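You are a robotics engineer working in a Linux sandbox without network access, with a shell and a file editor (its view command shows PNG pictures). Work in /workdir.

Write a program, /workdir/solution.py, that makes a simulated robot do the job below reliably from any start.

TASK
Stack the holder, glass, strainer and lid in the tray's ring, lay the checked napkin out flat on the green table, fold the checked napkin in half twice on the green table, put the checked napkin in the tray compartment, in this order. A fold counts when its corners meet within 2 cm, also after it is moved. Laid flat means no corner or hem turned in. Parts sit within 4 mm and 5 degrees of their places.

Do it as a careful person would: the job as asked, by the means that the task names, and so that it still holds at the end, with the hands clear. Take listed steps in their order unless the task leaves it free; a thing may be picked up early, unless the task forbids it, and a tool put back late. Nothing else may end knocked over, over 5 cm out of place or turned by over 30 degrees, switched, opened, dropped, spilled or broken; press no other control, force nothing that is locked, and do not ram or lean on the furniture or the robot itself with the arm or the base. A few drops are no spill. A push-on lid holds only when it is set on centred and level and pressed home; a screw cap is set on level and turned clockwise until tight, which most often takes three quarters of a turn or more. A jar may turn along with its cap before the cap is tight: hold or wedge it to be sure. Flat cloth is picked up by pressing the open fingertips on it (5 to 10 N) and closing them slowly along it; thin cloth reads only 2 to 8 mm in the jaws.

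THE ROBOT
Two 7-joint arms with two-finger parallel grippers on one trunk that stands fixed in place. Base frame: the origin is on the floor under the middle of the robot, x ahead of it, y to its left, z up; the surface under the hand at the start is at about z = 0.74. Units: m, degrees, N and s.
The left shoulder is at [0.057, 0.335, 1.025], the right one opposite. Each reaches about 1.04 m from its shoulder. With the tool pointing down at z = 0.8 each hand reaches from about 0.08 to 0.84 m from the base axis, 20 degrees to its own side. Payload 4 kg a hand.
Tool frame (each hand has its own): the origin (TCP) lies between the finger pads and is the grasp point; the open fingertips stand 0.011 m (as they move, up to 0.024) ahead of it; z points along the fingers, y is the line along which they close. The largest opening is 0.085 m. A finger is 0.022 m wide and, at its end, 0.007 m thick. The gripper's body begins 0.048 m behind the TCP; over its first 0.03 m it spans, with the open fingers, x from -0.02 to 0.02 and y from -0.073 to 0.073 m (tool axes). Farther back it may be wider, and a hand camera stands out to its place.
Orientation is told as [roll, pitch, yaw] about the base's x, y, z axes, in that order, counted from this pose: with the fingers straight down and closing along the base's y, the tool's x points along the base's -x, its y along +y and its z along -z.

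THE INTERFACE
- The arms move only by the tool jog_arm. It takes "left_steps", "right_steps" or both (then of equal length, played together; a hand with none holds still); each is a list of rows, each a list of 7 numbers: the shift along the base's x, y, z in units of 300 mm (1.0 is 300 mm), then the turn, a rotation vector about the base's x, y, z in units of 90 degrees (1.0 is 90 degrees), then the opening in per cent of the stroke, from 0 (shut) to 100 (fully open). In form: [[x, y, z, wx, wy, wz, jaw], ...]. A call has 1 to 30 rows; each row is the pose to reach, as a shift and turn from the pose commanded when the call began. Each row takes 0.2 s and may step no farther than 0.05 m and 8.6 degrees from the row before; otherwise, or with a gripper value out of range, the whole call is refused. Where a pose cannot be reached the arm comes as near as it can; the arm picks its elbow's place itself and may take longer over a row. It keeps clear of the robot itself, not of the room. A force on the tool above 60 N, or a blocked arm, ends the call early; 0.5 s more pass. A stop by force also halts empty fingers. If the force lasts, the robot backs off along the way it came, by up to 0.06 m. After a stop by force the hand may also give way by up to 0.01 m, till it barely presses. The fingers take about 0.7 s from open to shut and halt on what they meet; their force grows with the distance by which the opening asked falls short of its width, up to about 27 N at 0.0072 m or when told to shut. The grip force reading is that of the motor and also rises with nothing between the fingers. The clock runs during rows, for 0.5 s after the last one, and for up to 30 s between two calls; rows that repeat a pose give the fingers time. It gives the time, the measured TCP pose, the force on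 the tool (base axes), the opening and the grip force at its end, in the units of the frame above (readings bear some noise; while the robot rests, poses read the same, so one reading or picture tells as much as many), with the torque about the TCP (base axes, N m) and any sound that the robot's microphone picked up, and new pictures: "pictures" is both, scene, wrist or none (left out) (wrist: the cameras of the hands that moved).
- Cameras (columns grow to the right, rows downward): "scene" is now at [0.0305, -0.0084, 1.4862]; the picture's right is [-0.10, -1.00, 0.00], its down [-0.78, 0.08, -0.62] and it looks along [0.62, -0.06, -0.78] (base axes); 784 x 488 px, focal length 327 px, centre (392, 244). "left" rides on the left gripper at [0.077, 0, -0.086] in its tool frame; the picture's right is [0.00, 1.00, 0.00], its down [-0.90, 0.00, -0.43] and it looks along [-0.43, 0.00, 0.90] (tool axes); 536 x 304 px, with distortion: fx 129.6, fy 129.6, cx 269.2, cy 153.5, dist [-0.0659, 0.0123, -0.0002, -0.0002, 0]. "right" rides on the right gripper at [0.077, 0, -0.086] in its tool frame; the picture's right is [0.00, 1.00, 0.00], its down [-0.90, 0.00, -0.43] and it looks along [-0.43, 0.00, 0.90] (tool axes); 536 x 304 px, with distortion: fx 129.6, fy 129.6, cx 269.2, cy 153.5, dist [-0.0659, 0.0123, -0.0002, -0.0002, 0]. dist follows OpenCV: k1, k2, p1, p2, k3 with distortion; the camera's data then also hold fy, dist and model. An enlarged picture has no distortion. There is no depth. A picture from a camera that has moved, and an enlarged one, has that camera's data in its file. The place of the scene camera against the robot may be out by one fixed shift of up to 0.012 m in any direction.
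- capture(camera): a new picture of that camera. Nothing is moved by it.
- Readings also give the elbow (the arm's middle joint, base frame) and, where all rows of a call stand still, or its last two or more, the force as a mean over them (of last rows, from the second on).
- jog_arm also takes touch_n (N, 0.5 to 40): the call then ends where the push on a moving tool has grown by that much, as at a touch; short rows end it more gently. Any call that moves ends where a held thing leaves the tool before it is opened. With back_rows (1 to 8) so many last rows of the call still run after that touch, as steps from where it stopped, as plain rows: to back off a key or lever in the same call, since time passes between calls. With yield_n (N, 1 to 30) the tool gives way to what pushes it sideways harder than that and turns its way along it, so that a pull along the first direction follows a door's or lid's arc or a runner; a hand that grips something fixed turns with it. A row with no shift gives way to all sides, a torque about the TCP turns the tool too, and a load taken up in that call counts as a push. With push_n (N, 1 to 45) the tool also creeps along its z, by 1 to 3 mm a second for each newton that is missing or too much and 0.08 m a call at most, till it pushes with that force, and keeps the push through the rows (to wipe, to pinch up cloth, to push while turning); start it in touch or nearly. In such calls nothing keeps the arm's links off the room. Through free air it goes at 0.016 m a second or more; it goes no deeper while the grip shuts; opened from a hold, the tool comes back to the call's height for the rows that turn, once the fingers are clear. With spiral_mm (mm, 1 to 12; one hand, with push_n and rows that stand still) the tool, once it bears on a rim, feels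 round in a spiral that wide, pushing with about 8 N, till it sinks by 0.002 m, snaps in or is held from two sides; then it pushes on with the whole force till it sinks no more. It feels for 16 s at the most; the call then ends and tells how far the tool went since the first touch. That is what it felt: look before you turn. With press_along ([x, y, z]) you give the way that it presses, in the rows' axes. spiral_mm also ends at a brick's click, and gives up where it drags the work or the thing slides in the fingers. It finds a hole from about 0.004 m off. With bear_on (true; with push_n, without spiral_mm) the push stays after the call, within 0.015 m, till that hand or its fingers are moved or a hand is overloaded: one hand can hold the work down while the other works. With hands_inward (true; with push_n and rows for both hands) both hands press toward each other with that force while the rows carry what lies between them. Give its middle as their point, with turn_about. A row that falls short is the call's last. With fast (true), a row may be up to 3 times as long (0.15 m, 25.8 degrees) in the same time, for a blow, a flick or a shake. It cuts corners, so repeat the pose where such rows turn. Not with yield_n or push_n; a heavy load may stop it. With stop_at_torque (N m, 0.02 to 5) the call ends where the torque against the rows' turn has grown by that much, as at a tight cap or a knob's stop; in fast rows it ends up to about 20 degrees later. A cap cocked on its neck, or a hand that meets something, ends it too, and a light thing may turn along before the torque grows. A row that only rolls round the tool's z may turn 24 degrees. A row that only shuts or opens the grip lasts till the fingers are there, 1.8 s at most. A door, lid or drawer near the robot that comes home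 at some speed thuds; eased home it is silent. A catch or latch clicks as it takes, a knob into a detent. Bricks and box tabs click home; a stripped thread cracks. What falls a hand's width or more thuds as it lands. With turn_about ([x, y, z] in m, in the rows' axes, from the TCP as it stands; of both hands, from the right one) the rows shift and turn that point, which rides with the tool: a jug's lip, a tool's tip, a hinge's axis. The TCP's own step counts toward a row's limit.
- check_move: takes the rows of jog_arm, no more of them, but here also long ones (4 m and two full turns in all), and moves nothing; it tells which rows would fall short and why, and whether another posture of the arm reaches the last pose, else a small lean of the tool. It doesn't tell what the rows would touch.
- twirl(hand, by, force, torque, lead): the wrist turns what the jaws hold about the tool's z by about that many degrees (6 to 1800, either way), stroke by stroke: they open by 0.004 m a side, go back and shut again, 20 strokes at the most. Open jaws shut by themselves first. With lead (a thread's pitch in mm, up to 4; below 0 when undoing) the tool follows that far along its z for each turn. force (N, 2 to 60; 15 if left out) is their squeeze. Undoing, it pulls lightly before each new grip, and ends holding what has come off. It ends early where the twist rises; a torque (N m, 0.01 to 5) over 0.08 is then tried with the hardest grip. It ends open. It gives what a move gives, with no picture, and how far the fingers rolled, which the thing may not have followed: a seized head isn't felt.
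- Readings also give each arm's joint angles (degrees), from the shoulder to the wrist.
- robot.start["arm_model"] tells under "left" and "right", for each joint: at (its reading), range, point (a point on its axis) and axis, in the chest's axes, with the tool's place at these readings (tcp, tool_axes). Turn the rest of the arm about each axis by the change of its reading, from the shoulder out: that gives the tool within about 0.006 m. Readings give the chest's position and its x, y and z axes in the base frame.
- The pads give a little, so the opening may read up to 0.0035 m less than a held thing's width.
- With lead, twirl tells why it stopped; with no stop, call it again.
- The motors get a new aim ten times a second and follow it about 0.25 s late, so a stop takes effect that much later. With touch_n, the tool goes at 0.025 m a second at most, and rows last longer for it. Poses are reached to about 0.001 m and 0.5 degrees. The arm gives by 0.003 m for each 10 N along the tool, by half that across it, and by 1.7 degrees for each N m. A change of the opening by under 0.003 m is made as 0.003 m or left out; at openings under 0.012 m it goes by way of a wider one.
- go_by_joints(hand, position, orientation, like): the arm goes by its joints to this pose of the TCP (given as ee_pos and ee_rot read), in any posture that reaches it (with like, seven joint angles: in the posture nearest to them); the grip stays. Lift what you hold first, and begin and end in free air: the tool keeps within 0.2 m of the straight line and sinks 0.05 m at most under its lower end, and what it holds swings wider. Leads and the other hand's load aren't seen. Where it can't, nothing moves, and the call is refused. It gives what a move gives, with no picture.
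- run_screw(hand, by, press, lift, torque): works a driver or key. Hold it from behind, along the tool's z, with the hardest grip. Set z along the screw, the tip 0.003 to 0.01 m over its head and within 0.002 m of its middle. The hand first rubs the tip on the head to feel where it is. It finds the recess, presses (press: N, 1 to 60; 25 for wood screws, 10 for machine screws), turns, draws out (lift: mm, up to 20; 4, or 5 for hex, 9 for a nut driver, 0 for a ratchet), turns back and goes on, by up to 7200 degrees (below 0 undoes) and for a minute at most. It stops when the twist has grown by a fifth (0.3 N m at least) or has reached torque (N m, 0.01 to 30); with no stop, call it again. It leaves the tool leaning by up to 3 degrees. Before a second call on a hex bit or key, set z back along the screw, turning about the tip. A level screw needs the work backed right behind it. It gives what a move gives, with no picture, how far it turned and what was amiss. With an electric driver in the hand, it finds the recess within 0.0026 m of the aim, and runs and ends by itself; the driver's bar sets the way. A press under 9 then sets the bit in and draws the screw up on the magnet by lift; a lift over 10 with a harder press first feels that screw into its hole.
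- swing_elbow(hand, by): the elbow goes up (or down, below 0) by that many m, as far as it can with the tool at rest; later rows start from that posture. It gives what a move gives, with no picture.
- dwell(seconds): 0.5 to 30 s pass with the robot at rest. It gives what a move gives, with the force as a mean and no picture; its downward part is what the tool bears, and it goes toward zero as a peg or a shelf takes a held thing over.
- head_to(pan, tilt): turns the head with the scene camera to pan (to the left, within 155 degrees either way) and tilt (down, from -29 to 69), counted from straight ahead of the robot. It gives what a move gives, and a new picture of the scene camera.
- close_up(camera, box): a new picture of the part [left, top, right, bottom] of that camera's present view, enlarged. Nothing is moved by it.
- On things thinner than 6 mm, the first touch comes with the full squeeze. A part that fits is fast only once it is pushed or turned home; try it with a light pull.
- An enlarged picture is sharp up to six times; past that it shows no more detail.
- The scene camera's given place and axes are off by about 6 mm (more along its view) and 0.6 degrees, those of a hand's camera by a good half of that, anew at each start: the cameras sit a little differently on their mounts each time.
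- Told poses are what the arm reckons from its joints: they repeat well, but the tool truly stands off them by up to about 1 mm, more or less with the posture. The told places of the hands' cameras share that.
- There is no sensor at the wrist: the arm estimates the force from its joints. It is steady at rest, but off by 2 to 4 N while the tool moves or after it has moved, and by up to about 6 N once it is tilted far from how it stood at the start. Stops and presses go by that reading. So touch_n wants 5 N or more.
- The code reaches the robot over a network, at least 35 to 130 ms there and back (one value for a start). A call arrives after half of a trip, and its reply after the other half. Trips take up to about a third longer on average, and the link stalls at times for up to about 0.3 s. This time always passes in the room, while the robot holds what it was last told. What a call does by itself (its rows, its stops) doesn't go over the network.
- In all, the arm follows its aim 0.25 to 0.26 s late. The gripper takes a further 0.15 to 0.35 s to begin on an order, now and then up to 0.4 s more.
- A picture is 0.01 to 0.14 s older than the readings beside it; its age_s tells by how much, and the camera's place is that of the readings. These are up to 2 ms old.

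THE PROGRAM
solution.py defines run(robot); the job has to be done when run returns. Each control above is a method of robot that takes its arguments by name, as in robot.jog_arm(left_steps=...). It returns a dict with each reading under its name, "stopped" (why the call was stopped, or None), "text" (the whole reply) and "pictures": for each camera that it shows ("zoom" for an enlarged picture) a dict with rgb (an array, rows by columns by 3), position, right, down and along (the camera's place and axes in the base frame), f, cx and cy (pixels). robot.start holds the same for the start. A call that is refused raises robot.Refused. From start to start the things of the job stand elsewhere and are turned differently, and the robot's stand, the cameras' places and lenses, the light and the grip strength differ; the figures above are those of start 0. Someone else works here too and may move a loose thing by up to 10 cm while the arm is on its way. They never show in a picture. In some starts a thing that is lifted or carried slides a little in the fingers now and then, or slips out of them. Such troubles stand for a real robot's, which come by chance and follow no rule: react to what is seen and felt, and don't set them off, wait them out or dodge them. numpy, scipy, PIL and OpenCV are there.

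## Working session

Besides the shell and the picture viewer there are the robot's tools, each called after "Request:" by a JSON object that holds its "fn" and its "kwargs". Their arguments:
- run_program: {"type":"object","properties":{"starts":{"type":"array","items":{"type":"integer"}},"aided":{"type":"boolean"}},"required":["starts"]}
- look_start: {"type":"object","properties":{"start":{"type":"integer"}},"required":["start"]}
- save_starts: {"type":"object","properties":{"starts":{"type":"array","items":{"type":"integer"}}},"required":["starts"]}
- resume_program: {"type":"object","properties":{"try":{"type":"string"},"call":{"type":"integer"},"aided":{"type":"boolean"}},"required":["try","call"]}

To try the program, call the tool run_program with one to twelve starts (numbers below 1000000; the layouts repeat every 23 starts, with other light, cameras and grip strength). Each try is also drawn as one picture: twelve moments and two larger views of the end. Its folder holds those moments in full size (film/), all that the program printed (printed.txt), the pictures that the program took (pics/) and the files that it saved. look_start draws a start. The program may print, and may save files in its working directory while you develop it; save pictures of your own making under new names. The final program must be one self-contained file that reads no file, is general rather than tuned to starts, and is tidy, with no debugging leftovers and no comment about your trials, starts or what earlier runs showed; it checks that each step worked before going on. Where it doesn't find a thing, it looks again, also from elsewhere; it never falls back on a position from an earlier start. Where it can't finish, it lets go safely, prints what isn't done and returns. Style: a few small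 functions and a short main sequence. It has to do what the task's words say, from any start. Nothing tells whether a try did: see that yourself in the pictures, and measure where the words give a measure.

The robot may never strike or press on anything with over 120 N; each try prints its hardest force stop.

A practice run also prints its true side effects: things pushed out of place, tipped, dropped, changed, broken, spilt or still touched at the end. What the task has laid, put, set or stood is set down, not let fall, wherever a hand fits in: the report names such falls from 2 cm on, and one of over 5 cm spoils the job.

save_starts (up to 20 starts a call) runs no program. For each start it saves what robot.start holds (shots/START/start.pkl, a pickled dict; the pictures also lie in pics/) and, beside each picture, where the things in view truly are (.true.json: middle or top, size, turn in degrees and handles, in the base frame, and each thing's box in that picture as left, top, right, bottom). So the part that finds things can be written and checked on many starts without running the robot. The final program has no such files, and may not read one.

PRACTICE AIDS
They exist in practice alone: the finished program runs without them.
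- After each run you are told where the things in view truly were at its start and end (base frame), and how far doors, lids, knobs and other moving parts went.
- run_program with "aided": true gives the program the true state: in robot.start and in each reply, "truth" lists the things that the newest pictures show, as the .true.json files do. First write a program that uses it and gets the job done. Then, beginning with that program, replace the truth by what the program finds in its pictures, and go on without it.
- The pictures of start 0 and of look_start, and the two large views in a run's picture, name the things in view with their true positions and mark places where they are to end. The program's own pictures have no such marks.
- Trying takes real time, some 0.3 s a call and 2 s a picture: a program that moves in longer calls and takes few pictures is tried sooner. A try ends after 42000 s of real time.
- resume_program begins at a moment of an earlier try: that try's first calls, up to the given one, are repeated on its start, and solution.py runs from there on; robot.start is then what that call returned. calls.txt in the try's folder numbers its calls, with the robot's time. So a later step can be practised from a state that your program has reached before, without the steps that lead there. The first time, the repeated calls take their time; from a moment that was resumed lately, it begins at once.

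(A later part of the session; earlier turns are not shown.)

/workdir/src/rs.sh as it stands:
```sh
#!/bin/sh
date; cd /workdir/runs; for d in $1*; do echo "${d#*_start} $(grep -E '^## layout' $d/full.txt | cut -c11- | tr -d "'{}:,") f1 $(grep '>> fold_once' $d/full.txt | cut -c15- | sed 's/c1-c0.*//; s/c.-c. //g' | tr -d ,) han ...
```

```bash
cd /workdir; cat src/fold.py; ls runs | tail -15; cat ck.py
```

```text
# ---------------------------------------------------------------- handling the napkin

HOVER = 0.92
NEAR, FAR = (0, 1), (3, 2)
SPLAY = (14, -12)
TRAIL = 0.12
HANG = 0.175
# How far inside its crease and its hem the folded strip is pinched, for each attempt.
STRIP_INSETS = np.array([(1, 8), (2, 9), (0, 10), (3, 10), (1, 11), (2, 8), (4, 12)]) / 1000
# A pinch at the crease of the folded strip reads more than this when it has both layers.
BOTH_LAYERS = 0.00215
# How far outside a crease the fingers are aimed to scoop it.
OUTSIDE = 0.005
# How hanging cloth is laid down: distance still to go, height, and share of the hands' roll.
LANDING = np.array([(0.22, HANG, 0), (0.185, 0.14, 0.3), (0.11, 0.08, 0.75), (0.04, 0.038, 1), (0, 0.025, 1)])
# How fingers shut on a crease: stages of (opening, roll that keeps the outer finger on the table).
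SCOOP = (((42, 6), (42, 6), (42, 6), (34, 7.2), (26, 9)), ((18, 6), (18, 6)), ((10, 0), (10, 0)))


def parked(tray):
    """Where the hands wait, out of the scene camera's way to the right of the tray."""
    return {"left": (np.array([tray[0] - 0.1, max(0.1, tray[1]), 0.96]), tool(-255)),
            "right": (np.array([tray[0] - 0.085, min(-0.45, tray[1] - 0.54), 0.96]), tool(-255))}


def touching(point, axes, jaw, height):
    """The pose that has the fingertips' lowest edge at this height over point."""
    edge = fingertips(jaw / 100 * STROKE) * axes[:, 2] - 0.011 * np.clip(axes[2, 0] / 0.04, -1, 1) * axes[:, 0]
    edge -= 0.007 * np.clip(axes[2, 1] / 0.1, -1, 1) * axes[:, 1]
    return level(point) + UP * height - edge, axes, jaw


def fingertip(axes, jaw, side):
    """From the TCP to the tip of the finger on this side; with no side, to the middle between the tips."""
    width = jaw / 100 * STROKE
    return axes[:, 2] * fingertips(width) + axes[:, 1] * np.sign(axes[:, 1] @ side) * width / 2


def abreast(points, pitches):
    """Holds (point, axes) for two hands that stand side by side and close across the line between them."""
    way = points[1] - points[0]
    return {h: (p, within_reach(h, p + 0.045 * UP, tool(heading(way) - 180, pitch), -leftward(way)))
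            for h, p, pitch in zip(HANDS, points, pitches)}


def towing(start, ahead, end):
    """Points for the fingers, each with a heading, that line a trailing napkin up with end early and draw it there."""
    course, rear = heading(ahead) % 360, level(start) - TRAIL * ahead
    way = [(level(start), course)]
    while (point := rear + TRAIL * towards(course))[1] < end[1]:
        if norm(point - way[-1][0]) > 0.016:
            way.append((point, course))
        course += np.clip(heading([end[0] - rear[0], 0.025]) - course, -3, 3)
        rear = rear + 0.002 * towards(course)
    return way + [(point, course)]


class Folder:
    """Spreads, folds and puts away the napkin with both hands."""

    def __init__(self, arms, eyes, tray):
        self.arms, self.eyes, self.tray = arms, eyes, tray
        self.park = parked(tray)
        self.stand_back()
        self.front = table_front(eyes.look("scene"), tray)
        self.middle = np.array([self.front + 0.21, self.left - 0.21, CLOTH])
        self.napkin = self.marks = self.pitches = None

    @property
    def left(self):
        """The y at which the tray begins."""
        return min(on_tray(self.tray, TRAY_SIZE * [i, j, 0] / 2)[1] for i in (-1, 1) for j in (-1, 1))

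    def tips(self, hand):
        position, axes = self.arms.pose(hand)
        return position + TIP * axes[:, 2]

    def stand_back(self):
        """Takes both hands up and out of the scene camera's way."""
        arms = self.arms
        arms.go({h: [aloft(h, self.tips(h), arms.pose(h)[1], HOVER)] for h in HANDS if self.tips(h)[2] < HOVER - 0.01})
        if not all(arms.arrived(h, *self.park[h]) for h in HANDS):
            arms.travel(self.park)

    def look(self):
        """Finds the napkin; if need be in a wider view, and with the hands farther aside."""
        for aside in (0, 0.14):
            self.park = {h: (p + [0, side * aside, 0], axes) for side, (h, (p, axes)) in zip((1, -1), self.park.items())}
            self.stand_back()
            for half in (0.22, 0.34, 0.5):
                self.napkin = spot_napkin(self.eyes.look("scene", self.middle, half), self.middle[2])
                if self.napkin:
                    return self.napkin
        raise Trouble("the napkin is not to be seen")

    def hover(self, holds, jaw, height):
        """Brings the fingertips to this height over the holds."""
        if max(norm(level(self.tips(h) - point)) for h, (point, _) in holds.items()) > 0.08:
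            self.arms.travel({h: aloft(h, *hold, HOVER) for h, hold in holds.items()}, jaw=jaw)
            self.arms.raise_elbows()
        self.arms.go({h: [touching(*hold, jaw, height)] for h, hold in holds.items()})

    def press_on(self, holds, jaw, force):
        """Sets the fingertips on the cloth; gives the options that keep them pressed there, or None if it was moved."""
        self.hover(holds, jaw, 0.785)
        if not self.napkin.still_in(self.eyes.look("scene", self.napkin.centre, 0.22)):
            return None
        offset = max(0.0, *(self.arms.state[h + "_force"][2] for h in holds))
        self.arms.go({h: [touching(*hold, jaw, TABLE + 0.004)] for h, hold in holds.items()}, step=0.021)
        return dict(push_n=force + offset, press_along=[0, 0, -1])

    def drag(self, pair, depth, goal):
        """Presses shut fingertips on the cloth this deep inside two corners and slides them to goal(corners, k)."""
        for _ in range(3):
            corners = self.look().corners
            starts, ends = [inset(corners, k, depth) for k in pair], [goal(corners, k) for k in pair]
            yaw = np.clip(heading(starts[1] - starts[0]), -115, -65) - 180
            close = min(norm(starts[1] - starts[0]), norm(ends[1] - ends[0])) < 0.22
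            holds = {}
            for h, a, b, pitch in zip(HANDS, starts, ends, (18, -12) if close else (6, -6)):
                farthest = max(a, b, key=lambda p: norm(p - SHOULDER[h]))
                holds[h] = a, within_reach(h, farthest + 0.04 * UP, tool(yaw, pitch))
            pressing = self.press_on(holds, 0, 6)
            if pressing:
                self.arms.go({h: [()] * 3 for h in HANDS}, **pressing)
                self.arms.go({h: [(self.arms.pose(h)[0] + level(b - a),)] for h, a, b in zip(HANDS, starts, ends)},
                             step=0.015, **pressing)
                return

    def lay_flat(self):
        """Pulls the corners out into a square beside the tray. A push inward first rolls out what is tucked under."""
        deep, wide, near_left = SIDE + 0.015, SIDE + 0.004, [self.front + 0.025, self.left - 0.038, CLOTH]
        square = np.array([[0, 0, 0], [0, -wide, 0], [deep, -wide, 0], [deep, 0, 0]]) + near_left
        self.drag(NEAR, 0.02, lambda corners, k: inset(square, k, 0.02))
        for pair in (FAR, NEAR, FAR, NEAR, FAR):
            self.drag(pair, 0.045, lambda corners, k: inset(corners, k, 0.07))
            self.drag(pair, 0.02, lambda corners, k: inset(square, k, 0.02))
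            if self.look().flat():
                self.marks = self.napkin.middle_mark(1), self.napkin.middle_mark(0)
                return
        raise Trouble("the napkin does not lie flat")

    def gather(self, holds, pressing, stages, firm=(), still=np.zeros(3)):
        """Shuts the pressing fingers in stages; tells whether all hold some cloth.

        The firm hands shut anew if they have halted on loose cloth. The finger on one side can stay still.
        """
        arms = self.arms
        for stage in stages:
            paths = {h: [] for h in holds}
            for h, (_, axes) in holds.items():
                tip = arms.pose(h)[0] + fingertip(arms.pose(h)[1], arms.jaw[h], still)
                for k, (jaw, roll) in enumerate(stage):
                    rolled = turn(-leftward(still), roll) @ axes
                    # A row without a shift would wait for the fingers.
                    nudge = 0.001 * level(axes[:, 0]) * (k % 2 == 0)
                    paths[h].append((tip + nudge - fingertip(rolled, jaw, still), rolled, jaw))
            with suppress(Slipped):
                arms.go(paths, **pressing)
        with suppress(Slipped):
            arms.go({h: [(arms.pose(h)[0] + 0.003 * UP,), (None, None, 0)] for h in holds})
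        for _ in range(3):
            with suppress(Slipped):
                arms.go({h: [(None, None, 4), (None, None, 0)] for h in firm if arms.state[h + "_gripper_force"] < 15})
        if min(arms.width(h) for h in holds) > EMPTY:
            return True
        self.let_go(np.zeros(3), holds)
        return False

    def pinch(self, holds, jaw, firm):
        """Gathers a ridge of cloth in each hand; tells whether that worked."""
        pressing = self.press_on(holds, jaw, 8)
        stages = [[(narrower, 0) for narrower in stage] for stage in ((jaw, *range(jaw, 25, -8), 26), (18, 18))]
        return bool(pressing) and self.gather(holds, pressing, stages, firm)

    def swing(self, stations, pull=0.0):
        """Carries the held edge through stations of (middle, height, heading, left roll, right roll)."""
        half = (norm(level(self.tips("right") - self.tips("left"))) + pull) / 2
        paths = {h: [] for h in HANDS}
        for middle, height, way, *rolls in stations:
            for h, side, pitch, roll in zip(HANDS, (-1, 1), self.pitches, rolls):
                axes = turn(towards(way), roll) @ tool(way - 180, pitch)
                paths[h].append(aloft(h, middle + side * half * towards(way), axes, TABLE + height))
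        if not self.arms.carry(paths, 0.035):
            raise Trouble("the hands cannot carry the napkin all the way")

    def held_edge(self):
        left, right = self.tips("left"), self.tips("right")
        return (left + right) / 2, heading(right - left)

    def let_go(self, ahead, hands=HANDS):
        """Opens the fingers, keeping the one over the cloth where it is, and draws them off."""
        paths = {}
        for hand in hands:
            position, axes = self.arms.pose(hand)
            paths[hand] = [(position + ahead * jaw / 200 * STROKE + 0.001 * k * UP, None, jaw)
                           for k, jaw in enumerate((15, 30, 30, 30), 1)]
            upright = turn(leftward(ahead), -0.3 * np.degrees(np.arcsin(-axes[:, 2] @ ahead))) @ axes
            paths[hand].append(aloft(hand, self.tips(hand) + 0.04 * ahead, upright, self.tips(hand)[2] + 0.035))
        self.arms.go(paths)

    def sight(self, ends, mark, jaw):
        """Measures both ends of a fold line with the hands' cameras; None if the cloth does not end there."""
        way = unit(ends[1] - ends[0])
        self.hover(abreast([end - 0.035 * way for end in ends], SPLAY), jaw, 0.81)
        found = []
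        for hand, end, inward in zip(HANDS, ends, (way, -way)):
            view = self.eyes.look(hand, end + 0.015 * inward, 0.05)
            found.append(cloth_edge(view, end + leftward(way) * way_to_mark(view, end, leftward(way), inward, mark), inward))
        return None if any(end is None for end in found) else found

    def take_across(self, ends, mark, insets, pitches, jaw, firm, pull, thickness=EMPTY):
        """Pinches both ends of a fold line and lifts them until the two halves hang; tells whether that worked.

        The left hand has to hold more than this thickness of cloth.
        """
        ends = self.sight(ends, mark, jaw)
        if ends is None:
            return False
        way = unit(ends[1] - ends[0])
        if not self.pinch(abreast((ends[0] + insets[0] * way, ends[1] - insets[1] * way), pitches), jaw, firm):
            return False
        self.pitches = pitches
        middle, way = self.held_edge()
        with suppress(Slipped):
            self.swing([(middle, 0.035, way, 0, 0)], pull)
            if self.arms.width("left") > thickness:
                self.swing([(middle, HANG, way, 0, 0)])
                return True
        with suppress(Slipped):
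            self.swing([(middle, 0.008, way, 0, 0)])
        self.let_go(np.zeros(3))
        return False

    def lay_down(self, end, way, ahead, first, last, further=0.0):
        """Trails the hanging cloth onto the table while the hands roll over, so that it leaves the fingers nearly straight.

        Drawing it further along the table rolls out a hem that has landed tucked under.
        """
        self.swing([(end - (back + further) * ahead, height, way, *np.add(first, share * np.subtract(last, first)))
                    for back, height, share in LANDING] + [(end, LANDING[-1, 1], way, *last)])
        self.let_go(ahead)

    def check_size(self, share, what):
        if abs(self.look().share / share - 1) > 0.12:
            raise Trouble(f"{what} has not come out even")

    def fold_once(self):
        """Lifts the middle line and lays the hanging halves down with the crease towards the tray.

        The half that comes to lie below is left a little longer, so that the next pinch takes both layers.
        """
        for _ in range(3):
            mark = self.marks[0] - 0.0005 / CHECK
            left, right = self.napkin.halfway(3, -mark), self.napkin.halfway(1, mark)
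            ends = self.napkin.span(left, unit(right - left))
            if self.take_across(ends, mark, (0.006, 0.022), (14, 14), 42, HANDS, 0.003):
                break
            self.lay_flat()
        else:
            raise Trouble("the fingers do not get hold of the napkin")
        middle, way = self.held_edge()
        end = np.array([self.front + 0.02 + SIDE / 2, min(self.left - 0.13, -0.19), TABLE])
        self.swing([((middle + end - LANDING[0, 0] * towards(90)) / 2, HANG, way / 2, -25, -5)])
        self.lay_down(end, 0, towards(90), (-45, -10), (-52, -43))
        self.check_size(1 / 2, "the first fold")

    def straighten(self):
        """Pulls both ends of the folded strip, which draws out a ridge across it."""
        for pair, x in ((NEAR, self.front + 0.04), (FAR, self.front + SIDE + 0.01)):
            self.drag(pair, 0.025, lambda corners, k: np.array([x, *inset(corners, k, 0.025)[1:]]))
        self.look()

    def fold_again(self):
        """Lifts the middle of the folded strip and lays its halves down with the crease towards the robot."""
        for tries, insets in enumerate(STRIP_INSETS):
            napkin, mark = self.napkin, self.marks[1]
            ends = napkin.span(napkin.halfway(1, mark), -leftward(unit(napkin.corners[3] - napkin.corners[0])))
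            if self.take_across(ends, mark, insets, (24, 4), 50, ["right"], 0.001, BOTH_LAYERS if tries < 5 else EMPTY):
                break
            self.straighten()
        else:
            raise Trouble("the fingers do not get hold of the napkin")
        self.lay_down(np.array([0.6, self.held_edge()[0][1], TABLE]), -90, towards(180), (60, 60), (60, 60), 0.05)
        self.check_size(1 / 4, "the second fold")

    def scoop(self, ahead):
        """Takes the middle of the crease that faces about this way with the right hand; gives the way it truly faces.

        One finger presses behind the crease, which raises it; the other one slides along the table and under it.
        """
        for _ in range(3):
            corners = self.napkin.corners
            ahead = max(-leftward(unit(np.roll(corners, -1, 0) - corners)), key=lambda outward: outward @ ahead)
            edge, axes = self.napkin.span(self.napkin.centre, ahead)[1], tool(heading(ahead) + 90)
            axes = within_reach("right", edge + 0.04 * UP, axes, ahead)
            self.hover({"right": (edge, axes)}, 50, 0.81)
            edge = cloth_edge(self.eyes.look("right", edge, 0.05), edge, -ahead)
            jaw, roll = SCOOP[0][0]
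            rolled = turn(leftward(ahead), roll) @ axes
            pressing = edge is not None and self.press_on({"right": (edge + OUTSIDE * ahead, rolled)}, jaw, 8)
            if pressing and self.gather({"right": (edge, axes)}, pressing, SCOOP, still=-ahead):
                return ahead
            self.look()
        raise Trouble("the fingers do not get hold of the folded napkin")

    def tow(self, ahead):
        """Draws the napkin over the table and the tray's rim. It stays low, as its halves would shift if it hung."""
        end = on_tray(self.tray, COMPARTMENT + [-0.006, 0.07, 0])
        places = [self.left - 0.12, self.left - 0.07, self.left - 0.03, self.left + 0.05, end[1] - 0.04, end[1]]
        heights, path = [0.012, 0.04, 0.06, 0.06, 0.035, 0.018], []
        for k, (point, way) in enumerate(towing(self.tips("right"), ahead, end)):
            axes = turn(towards(way + 90), np.interp(k, [0, 2, 9], [0, 10, 20])) @ tool(way + 90)
            path.append(aloft("right", point, axes, TABLE + np.interp(point[1], places, heights)))
        if not self.arms.carry({"right": path}, 0.03):
            raise Trouble("the hand cannot draw the napkin all the way")
        self.let_go(towards(90), ["right"])

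    def put_away(self):
        self.park["left"] = np.array([0.45, self.tray[1] + 0.38, 1.0]), tool(-255)
        self.stand_back()
        self.arms.raise_elbows()
        ahead, self.tray = towards(180), tray_now(self.eyes, self.tray)
        for _ in range(3):
            try:
                self.tow(self.scoop(ahead))
                break
            except Slipped:
                ahead = towards(yaw_of(self.arms.pose("right")[1]) - 90)
                self.let_go(ahead, ["right"])
                self.look()
        self.middle = on_tray(self.tray, COMPARTMENT + 0.012 * UP)
        corners = (self.look().corners - self.middle) @ turn(UP, self.tray[2])
        if (np.abs(corners) > COMPARTMENT_SIZE / 2 + 0.008).any() or abs(4 * self.napkin.share - 1) > 0.2:
            raise Trouble("the napkin does not lie folded in the compartment")
118_start412
119_start412
120_start412
121_start426
121_start427
121_start428
121_start429
121_start430
121_start431
121_start432
121_start433
121_start434
121_start435
121_start436
121_start437cat: ck.py: No such file or directory
```

```bash
cd /workdir; cat src/napkin.py src/main.py
```

```text
# ---------------------------------------------------------------- seeing the napkin

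SIDE = 0.314
CHECK = 0.0291
OFF_MIDDLE = 0.19
CLOTH = TABLE + 0.001


class Napkin:
    """The napkin's outline, with its corners in the order near left, near right, far right, far left.

    Places on the cloth are counted in checks, with whole numbers on the red stripes.
    """

    def __init__(self, view, outline):
        self.view, self.outline = view, outline
        self.share = cv2.contourArea(np.float32(outline[:, :2])) / SIDE ** 2
        hull = outline[cv2.convexHull(np.float32(outline[:, :2]), returnPoints=False)[:, 0]]
        quads = [widest_quad(hull, start) for start in range(0, 90, 15)]
        corners = max(quads, key=lambda quad: cv2.contourArea(np.float32(quad[:, :2])))
        self.centre = corners.mean(0)
        diagonals = np.array([towards(135 + 90 * k) for k in range(4)])
        self.corners = max((np.roll(corners, k, 0) for k in range(4)),
                           key=lambda c: (unit(c - self.centre) * diagonals).sum() - 8 * max(0, 0.24 - norm(c[1] - c[2])))

    def span(self, point, way):
        """Where the line through point along way enters and leaves the cloth."""
        near = self.outline[np.abs((self.outline - point) @ leftward(way)) < 0.012]
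        along = (near - point) @ way
        middle = (along.min() + along.max()) / 2
        return point + way * np.median(along[along < middle]), point + way * np.median(along[along >= middle])

    def ruler(self, k):
        """Points along the side from corner k, and the count of checks at each."""
        a, b = self.corners[k], self.corners[(k + 1) % 4]
        way, t = unit(b - a), np.arange(0, norm(b - a), 0.001)
        points = a + t[:, None] * way
        red = stripes(self.view, points, leftward(way))
        wave = (red - red.mean()) * np.exp(-2j * np.pi * t / CHECK) * np.clip(np.minimum(t, t[-1] - t) / 0.008, 0, 1)
        return points, t / CHECK + np.unwrap(np.angle(gaussian_filter1d(wave, 20, mode="constant"))) / (2 * np.pi)

    def middle_mark(self, k):
        """Where the middle of this side and of the opposite one falls: a little before or behind a stripe."""
        marks = [sign * self.ruler(side)[1][[0, -1]].mean() for sign, side in ((1, k), (-1, (k + 2) % 4))]
        return np.copysign(OFF_MIDDLE, np.sin(2 * np.pi * np.array(marks)).sum())

    def halfway(self, k, mark):
        """The point near the middle of the side from corner k where the checks show this mark."""
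        points, checks = self.ruler(k)
        return points[np.abs(checks - mark - np.round(checks[[0, -1]].mean() - mark)).argmin()]

    def sharpness(self, k):
        """How far corner k stands out from the hems beside it; a corner that is turned in is blunt."""
        near = self.outline[np.abs(norm(self.outline - self.corners[k]) - 0.014) < 0.002] - self.corners[k]
        inward = unit(inset(self.corners, k, 1) - self.corners[k])
        sides = [near[near @ leftward(inward) * sign > 0] @ inward for sign in (1, -1)]
        return np.mean([side.mean() if len(side) else 0 for side in sides])

    def flat(self):
        """Whether the whole area, all the checks along each hem and four sharp corners show."""
        return self.share > 0.955 and all(np.ptp(self.ruler(k)[1]) > 10.4 and self.sharpness(k) > 0.0072 for k in range(4))

    def still_in(self, view):
        """Whether a newer view shows no table where the cloth was."""
        inside = self.outline + 0.007 * unit(self.centre - self.outline)
        return np.mean(redness(view.sample(view.project(inside))) < 0.1) < 0.07


def inset(corners, k, depth):
    return corners[k] + depth * (unit(corners[(k + 1) % 4] - corners[k]) + unit(corners[k - 1] - corners[k]))


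def widest_quad(hull, start):
    """Four points of the hull, anticlockwise, that enclose as much as any near them."""
    quad = np.array([hull[(hull @ towards(start + 90 * k)).argmax()] for k in range(4)])
    for k in list(range(4)) * 3:
        quad[k] = hull[(hull @ leftward(quad[k - 1] - quad[(k + 1) % 4])).argmax()]
    return quad


def spot_napkin(view, z=CLOTH):
    """The patch of red checks, if all of it is in view."""
    red = redness(view.image)
    cloth = cv2.morphologyEx(np.uint8((red > 0.17) & (blueness(view.image) > -0.14)), cv2.MORPH_OPEN, np.ones((5, 5)))
    checks = np.uint8((red > 0.62) & (cloth > 0))
    count, labels = cv2.connectedComponents(cloth)
    votes = np.bincount(labels[checks > 0], minlength=count)
    if votes.max() < 150:
        return None
    patch = np.uint8(labels == votes.argmax())
    pixels = max(cv2.findContours(patch, cv2.RETR_EXTERNAL, cv2.CHAIN_APPROX_NONE)[0], key=len)[:, 0]
    outline = view.onto(pixels, z)
    unchecked = cv2.distanceTransform(1 - checks, cv2.DIST_L2, 3)[patch > 0].max() / view.scale(outline[0])
    if pixels.min() < 2 or (pixels.max(0) > np.array(patch.shape[::-1]) - 3).any() or unchecked > 0.05:
        return None
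    return Napkin(view, outline)


def stripes(view, points, aside):
    """How red the cloth is beside each point, over the width of one check."""
    band = points[:, None] + np.arange(0.01, 0.01 + CHECK, 0.002)[:, None] * aside
    return np.nan_to_num(redness(view.sample(view.project(band)))).mean(1)


def way_to_mark(view, point, way, aside, mark):
    """How far it is along way from point to the nearest place where the checks show this mark."""
    t = np.arange(-1, 1, 0.02)
    wave = stripes(view, point + CHECK * t[:, None] * way, aside) * (1 + np.cos(np.pi * t))
    return CHECK * np.angle((wave * np.exp(2j * np.pi * (t + mark))).sum()) / (2 * np.pi)


def cloth_edge(view, point, inward):
    """Where the cloth begins on the line through point; None if that is not near."""
    t = np.arange(-0.016, 0.0161, 0.0005)
    band = point + t[:, None, None] * inward + np.linspace(-0.018, 0.018, 13)[:, None] * leftward(inward)
    red = redness(view.sample(view.project(band)))
    table = np.median(red[:4])
    covered = (red > table + 0.13).mean(1)
    if not abs(table) < 0.12 or covered[:4].mean() > 0.2 or covered[-4:].mean() < 0.8:
        return None
    return point + inward * (t[-1] - 0.0005 * covered.sum())


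def table_front(view, tray):
    """The x of the table's near edge to the right of the tray."""
    grid = plan_grid(0.002, TABLE, (0.15, tray[1] - 0.5), (tray[0], tray[1] - 0.15))
    green = np.abs(redness(view.sample(view.project(grid)))) < 0.12
    solid = cv2.erode(np.uint8(green), np.ones((9, 1)), anchor=(0, 0)).mean(1) > 0.3
    return grid[solid.argmax(), 0, 0]


# ---------------------------------------------------------------- the job

def let_go_safely(arms):
    """Sets down whatever the hands hold and lifts them clear."""
    holding = [h for h in HANDS if arms.jaw[h] < 1 and arms.width(h) > EMPTY]
    with suppress(Slipped):
        arms.go({h: [(level(arms.pose(h)[0]) + UP * (TABLE + 0.03),)] for h in holding}, step=0.005, touch_n=6)
    arms.go({h: [(None, None, min(100, 100 * (arms.width(h) + 0.02) / STROKE))] for h in holding})
    arms.go({h: [(arms.pose(h)[0] + UP * max(0, 0.96 - arms.pose(h)[0][2]),)] for h in HANDS})


def steps(arms, eyes):
    """Does the job, pausing after each of its steps."""
    stacker = Stacker(arms, eyes, survey(arms, eyes))
    yield stacker.build()
    folder = Folder(arms, eyes, stacker.tray)
    yield folder.lay_flat()
    yield folder.fold_once()
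    yield folder.fold_again()
    yield folder.put_away()
    yield stacker.check()


def run(robot):
    arms = Arms(robot)
    left_to_do = ["the stack", "laying the napkin flat", "the first fold", "the second fold", "putting the napkin away",
                  "the last check of the stack"]
    try:
        for _ in steps(arms, Eyes(robot, arms)):
            left_to_do.pop(0)
        print("The job is done.")
    except (Trouble, robot.Refused) as trouble:
        print(f"Stopped: {trouble}. Not done: {', '.join(left_to_do)}.")
        let_go_safely(arms)
```

```bash
cd /workdir; ls; ls src; find . -name "ck.py" -o -name "st.py" -o -name "sq.py" -o -name "rs.sh" | head; cat src/ck.py 2>/dev/null
```

```text
dev
pics
runs
shots
solution.py
src
start0
ALL
ck.py
core.py
dbg.py
dd.py
ev.py
ev2.py
fl.py
fold.py
gs.sh
lay.py
lg.py
main.py
mk.sh
mock.py
n7.py
n8.py
napkin.py
old
parts.py
pp.sh
rg.py
rs.sh
sc.sh
see.py
sheet.py
sq.py
st.py
stack.py
t0.py
t1.py
t10.py
t2.py
t3.py
t4.py
t5.py
t6.py
t7.py
t8.py
t9.py
tb.py
tb1.py
x1.py
x2.py
x3.py
x4.py
x5.py
x6.py
x7.py
x8.py
x9.py
xc.py
xd.py
xe.py
xf.py
xr.py
xs.py
xv.py
./src/rs.sh
./src/ck.py
./src/sq.py
./src/st.py
"""Stage pictures of unaided runs: flat, fold 1, fold 2, end."""
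import sys,glob,json,os
exec(open('core.py').read()+open('see.py').read()+open('parts.py').read()+open('napkin.py').read())
def load(p):
    d=json.load(open(p[:-4]+'.json')); d['rgb']=cv2.imread(p)[...,::-1].copy(); return d
def stages(run):
    ps=sorted(glob.glob(run+'/pics/*_zoom.png'),key=lambda p:int(os.path.basename(p).split('_')[0]))
    green=table_green(load(ps[0])); out={}
    for p in ps:
        d=load(p)
        if d['position'][2]<1.4 or d['rgb'].shape[1]<300: continue
        v=View(d,green); n=spot_napkin(v)
        if not n: continue
        k='flat' if n.share>0.89 else 'f1' if 'flat' in out and 0.44<n.share<0.56 and min(norm(n.corners-np.roll(n.corners,1,0)))<0.19 and 'f1' not in out else 'f2' if 'f1' in out and 0.21<n.share<0.3 and 'f2' not in out else None
        if k=='flat' and 'f1' in out: k=None
        if k: out[k]=(d,v,n)
        if n.share>0.15: last=(d,v,n)
    out['end']=last
    return out
def plan(d,v,n,half=0.2,px=300):
    c=n.centre; t=np.linspace(half,-half,px); g=np.stack([*np.meshgrid(c[0]+t,c[1]+t,indexing='ij'),np.full((px,px),n.corners[0][2])],-1)
    return np.uint8(np.nan_to_num(v.sample(v.project(g),np.float32(d['rgb']))))
if __name__=='__main__':
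    rows=[]
    for run in sorted(glob.glob('/workdir/runs/'+sys.argv[1]+'*')):
        s=stages(run); ims=[]
        for k,h in (('flat',0.2),('f1',0.19),('f2',0.11),('end',0.13)):
            im=plan(*s[k],h,240) if k in s else np.zeros((240,240,3),np.uint8); cv2.putText(im,run[-3:]+' '+k,(3,14),0,0.5,(255,255,255),1); ims.append(im)
        rows.append(np.hstack(ims)); print(run[-3:],{k:round(v[2].share,3) for k,v in s.items()})
    rows+=[np.zeros_like(rows[0])]*(len(rows)%2); h=len(rows)//2
    cv2.imwrite('/tmp/a.png',np.hstack([np.vstack(rows[:h]),np.vstack(rows[h:])])[...,::-1])
```

```bash
cd /workdir/src; time python3 ck.py 121; cat st.py; cat xe.py; cat xr.py; cat xf.py
```

```text
426 {'flat': 0.98, 'f1': 0.505, 'f2': 0.251, 'end': 0.264}
427 {'flat': 0.959, 'f1': 0.5, 'f2': 0.254, 'end': 0.258}
428 {'flat': 0.93, 'f1': 0.482, 'f2': 0.233, 'end': 0.249}
429 {'flat': 0.972, 'f1': 0.508, 'f2': 0.252, 'end': 0.267}
430 {'flat': 0.944, 'f1': 0.485, 'f2': 0.242, 'end': 0.265}
431 {'flat': 0.964, 'f1': 0.495, 'f2': 0.245, 'end': 0.271}
432 {'flat': 0.982, 'f1': 0.507, 'f2': 0.242, 'end': 0.292}
433 {'flat': 0.904, 'f1': 0.465, 'f2': 0.234, 'end': 0.253}
434 {'flat': 0.965, 'f1': 0.499, 'f2': 0.25, 'end': 0.266}
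435 {'flat': 0.977, 'f1': 0.502, 'f2': 0.254, 'end': 0.277}
436 {'flat': 1.005, 'f1': 0.519, 'f2': 0.26, 'end': 0.268}
437 {'flat': 0.987, 'f1': 0.504, 'f2': 0.25, 'end': 0.264}
import glob,re,sys,numpy as np
def table(pats):
    rows=[]
    for pat in pats:
      for d in sorted(glob.glob(f'/workdir/runs/{pat}*/full.txt')):
        t=open(d).read()
        if 'fold_once done' not in t: continue
        a=t.split('fold_once done')[1]
        f1=re.search(r'>> fold_once: c3-c0 (\[.*?\]) c2-c1 (\[.*?\])',a)
        b=a.split('fold_again done')[0]
        pin=[eval(x) for x in re.findall(r'pinch \w+ (\[\(.*?\)\]) drift',b)]
        gr=[eval(x) for x in re.findall(r'grips (\[.*\])',b)]
        st=re.findall(r'stagger \[(.*?)\]',b); sh=re.findall(r'shift (\[\[.*?\]\])',b)
        f2=re.search(r'>> fold_again: .* max (\d+)',a); top=re.search(r'## fold2 top (\d+)',a); fin=re.search(r'## final .* max (\d+)',a)
        lay=re.search(r'## layout (.*)',t)
        rows.append(dict(run=d.split('/')[3].replace('_start',':'),f1=f1 and (eval(f1[1]),eval(f1[2])),pin=pin,gr=gr,st=[abs(float(s.split()[-1])) for s in st],sh=[eval(s) for s in sh],f2=f2 and int(f2[1]),top=top and int(top[1]),fin=fin and int(fin[1]),lay=lay and lay[1]))
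    return rows
if __name__=='__main__':
    for r in table(sys.argv[1:]):
        print(r['run'],r['f1'] and [r['f1'][0][:2],r['f1'][1][:2]],'st',r['st'][:1],'L',[(round(p[0][0]*1e4),round(p[0][1])) for p in r['pin']],'hang',r['gr'] and [round(g[0]*1e4) for g in r['gr'][-1]],'f2',r['f2'],'top',r['top'],'fin',r['fin'])
def dev(robot):
    v=pick([12,13,14,15,16,17,18,19,20,21,22,0,1,2,3,4,5,6,7,8,9,10,11],ins=[0.001,0.003]); tracer(); STRIP_INSETS[0,0]=v['ins']
    f=cloth_only(robot); f.lay_flat(); f.fold_once()
    try: f.fold_again()
    finally: packet(f,f"fold2 top {round(TRUTH['checked napkin']['top_z']*1000-740)}",180,False)
    try: f.put_away()
    finally: packet(f,'final',88,False); print('## box',np.round((f.napkin.corners-f.middle)[:,:2]*1000).astype(int).tolist())
def S(j):
    return (((j,6),)*3+tuple((k,r) for k,r in ((50,5.2),(42,6),(34,7.2),(26,9)) if k<j),((18,6),(18,6)),((10,0),(10,0)))
def W(j,r):
    s=S(j); return ((((j,r),)*3+s[0][3:]),)+s[1:]
V={'in30':(30,W(50,5.2)),'in35':(35,W(58,4.6)),'in16':(16,S(42)),'in19':(19.8,S(42))}
BEDS=['114_start408','114_start411','114_start412']
def bed(robot):
    import re; t=robot.dwell(seconds=0.5)['time_s']
    return min(BEDS,key=lambda r:abs(float(re.search(r'([\d.]+) == fold_again done',open(f'/workdir/runs/{r}/full.txt').read())[1])+0.6-t))
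def aim(inside,stages):
    j,r=stages[0][0]; globals().update(SCOOP=stages,OUTSIDE=(j*0.425+7*min(1,np.sin(np.radians(r))/0.1)-inside)/1000)
def dev(robot):
    G['loud']=1; run=bed(robot); aim(*which({f'{run[-3:]}{k}':x for k,x in V.items()}))
    f=folder(robot,run,False); f.arms.jaw.update(left=30,right=30); f.look(); tracer(); packet(f,'before',180,False); tow=f.tow
    def t2(a): packet(f,f"scooped {f.arms.width('right')} {f.arms.state['right_gripper_force']}",180,False); tow(a)
    f.tow=t2
    try: f.put_away()
    finally: packet(f,f"final top {TRUTH['checked napkin']['top_z']}",88,False)
def dev(robot):
    v=pick([7,8,9,12,2,1,13,3,14,15,16,18,0,4,5,6,10,11,17,19,20,21,22],out=[0.005,0.007]); tracer(); globals().update(OUT=v['out'])
    hook(Folder,'fold_again',lambda r,f:packet(f,f"fold2 top {round(TRUTH['checked napkin']['top_z']*1000-740)}",180,False))
    hook(Folder,'put_away',lambda r,f:packet(f,'final',88,False))
    job(robot)
real	0m19.969s
user	0m18.926s
sys	0m0.650s
```

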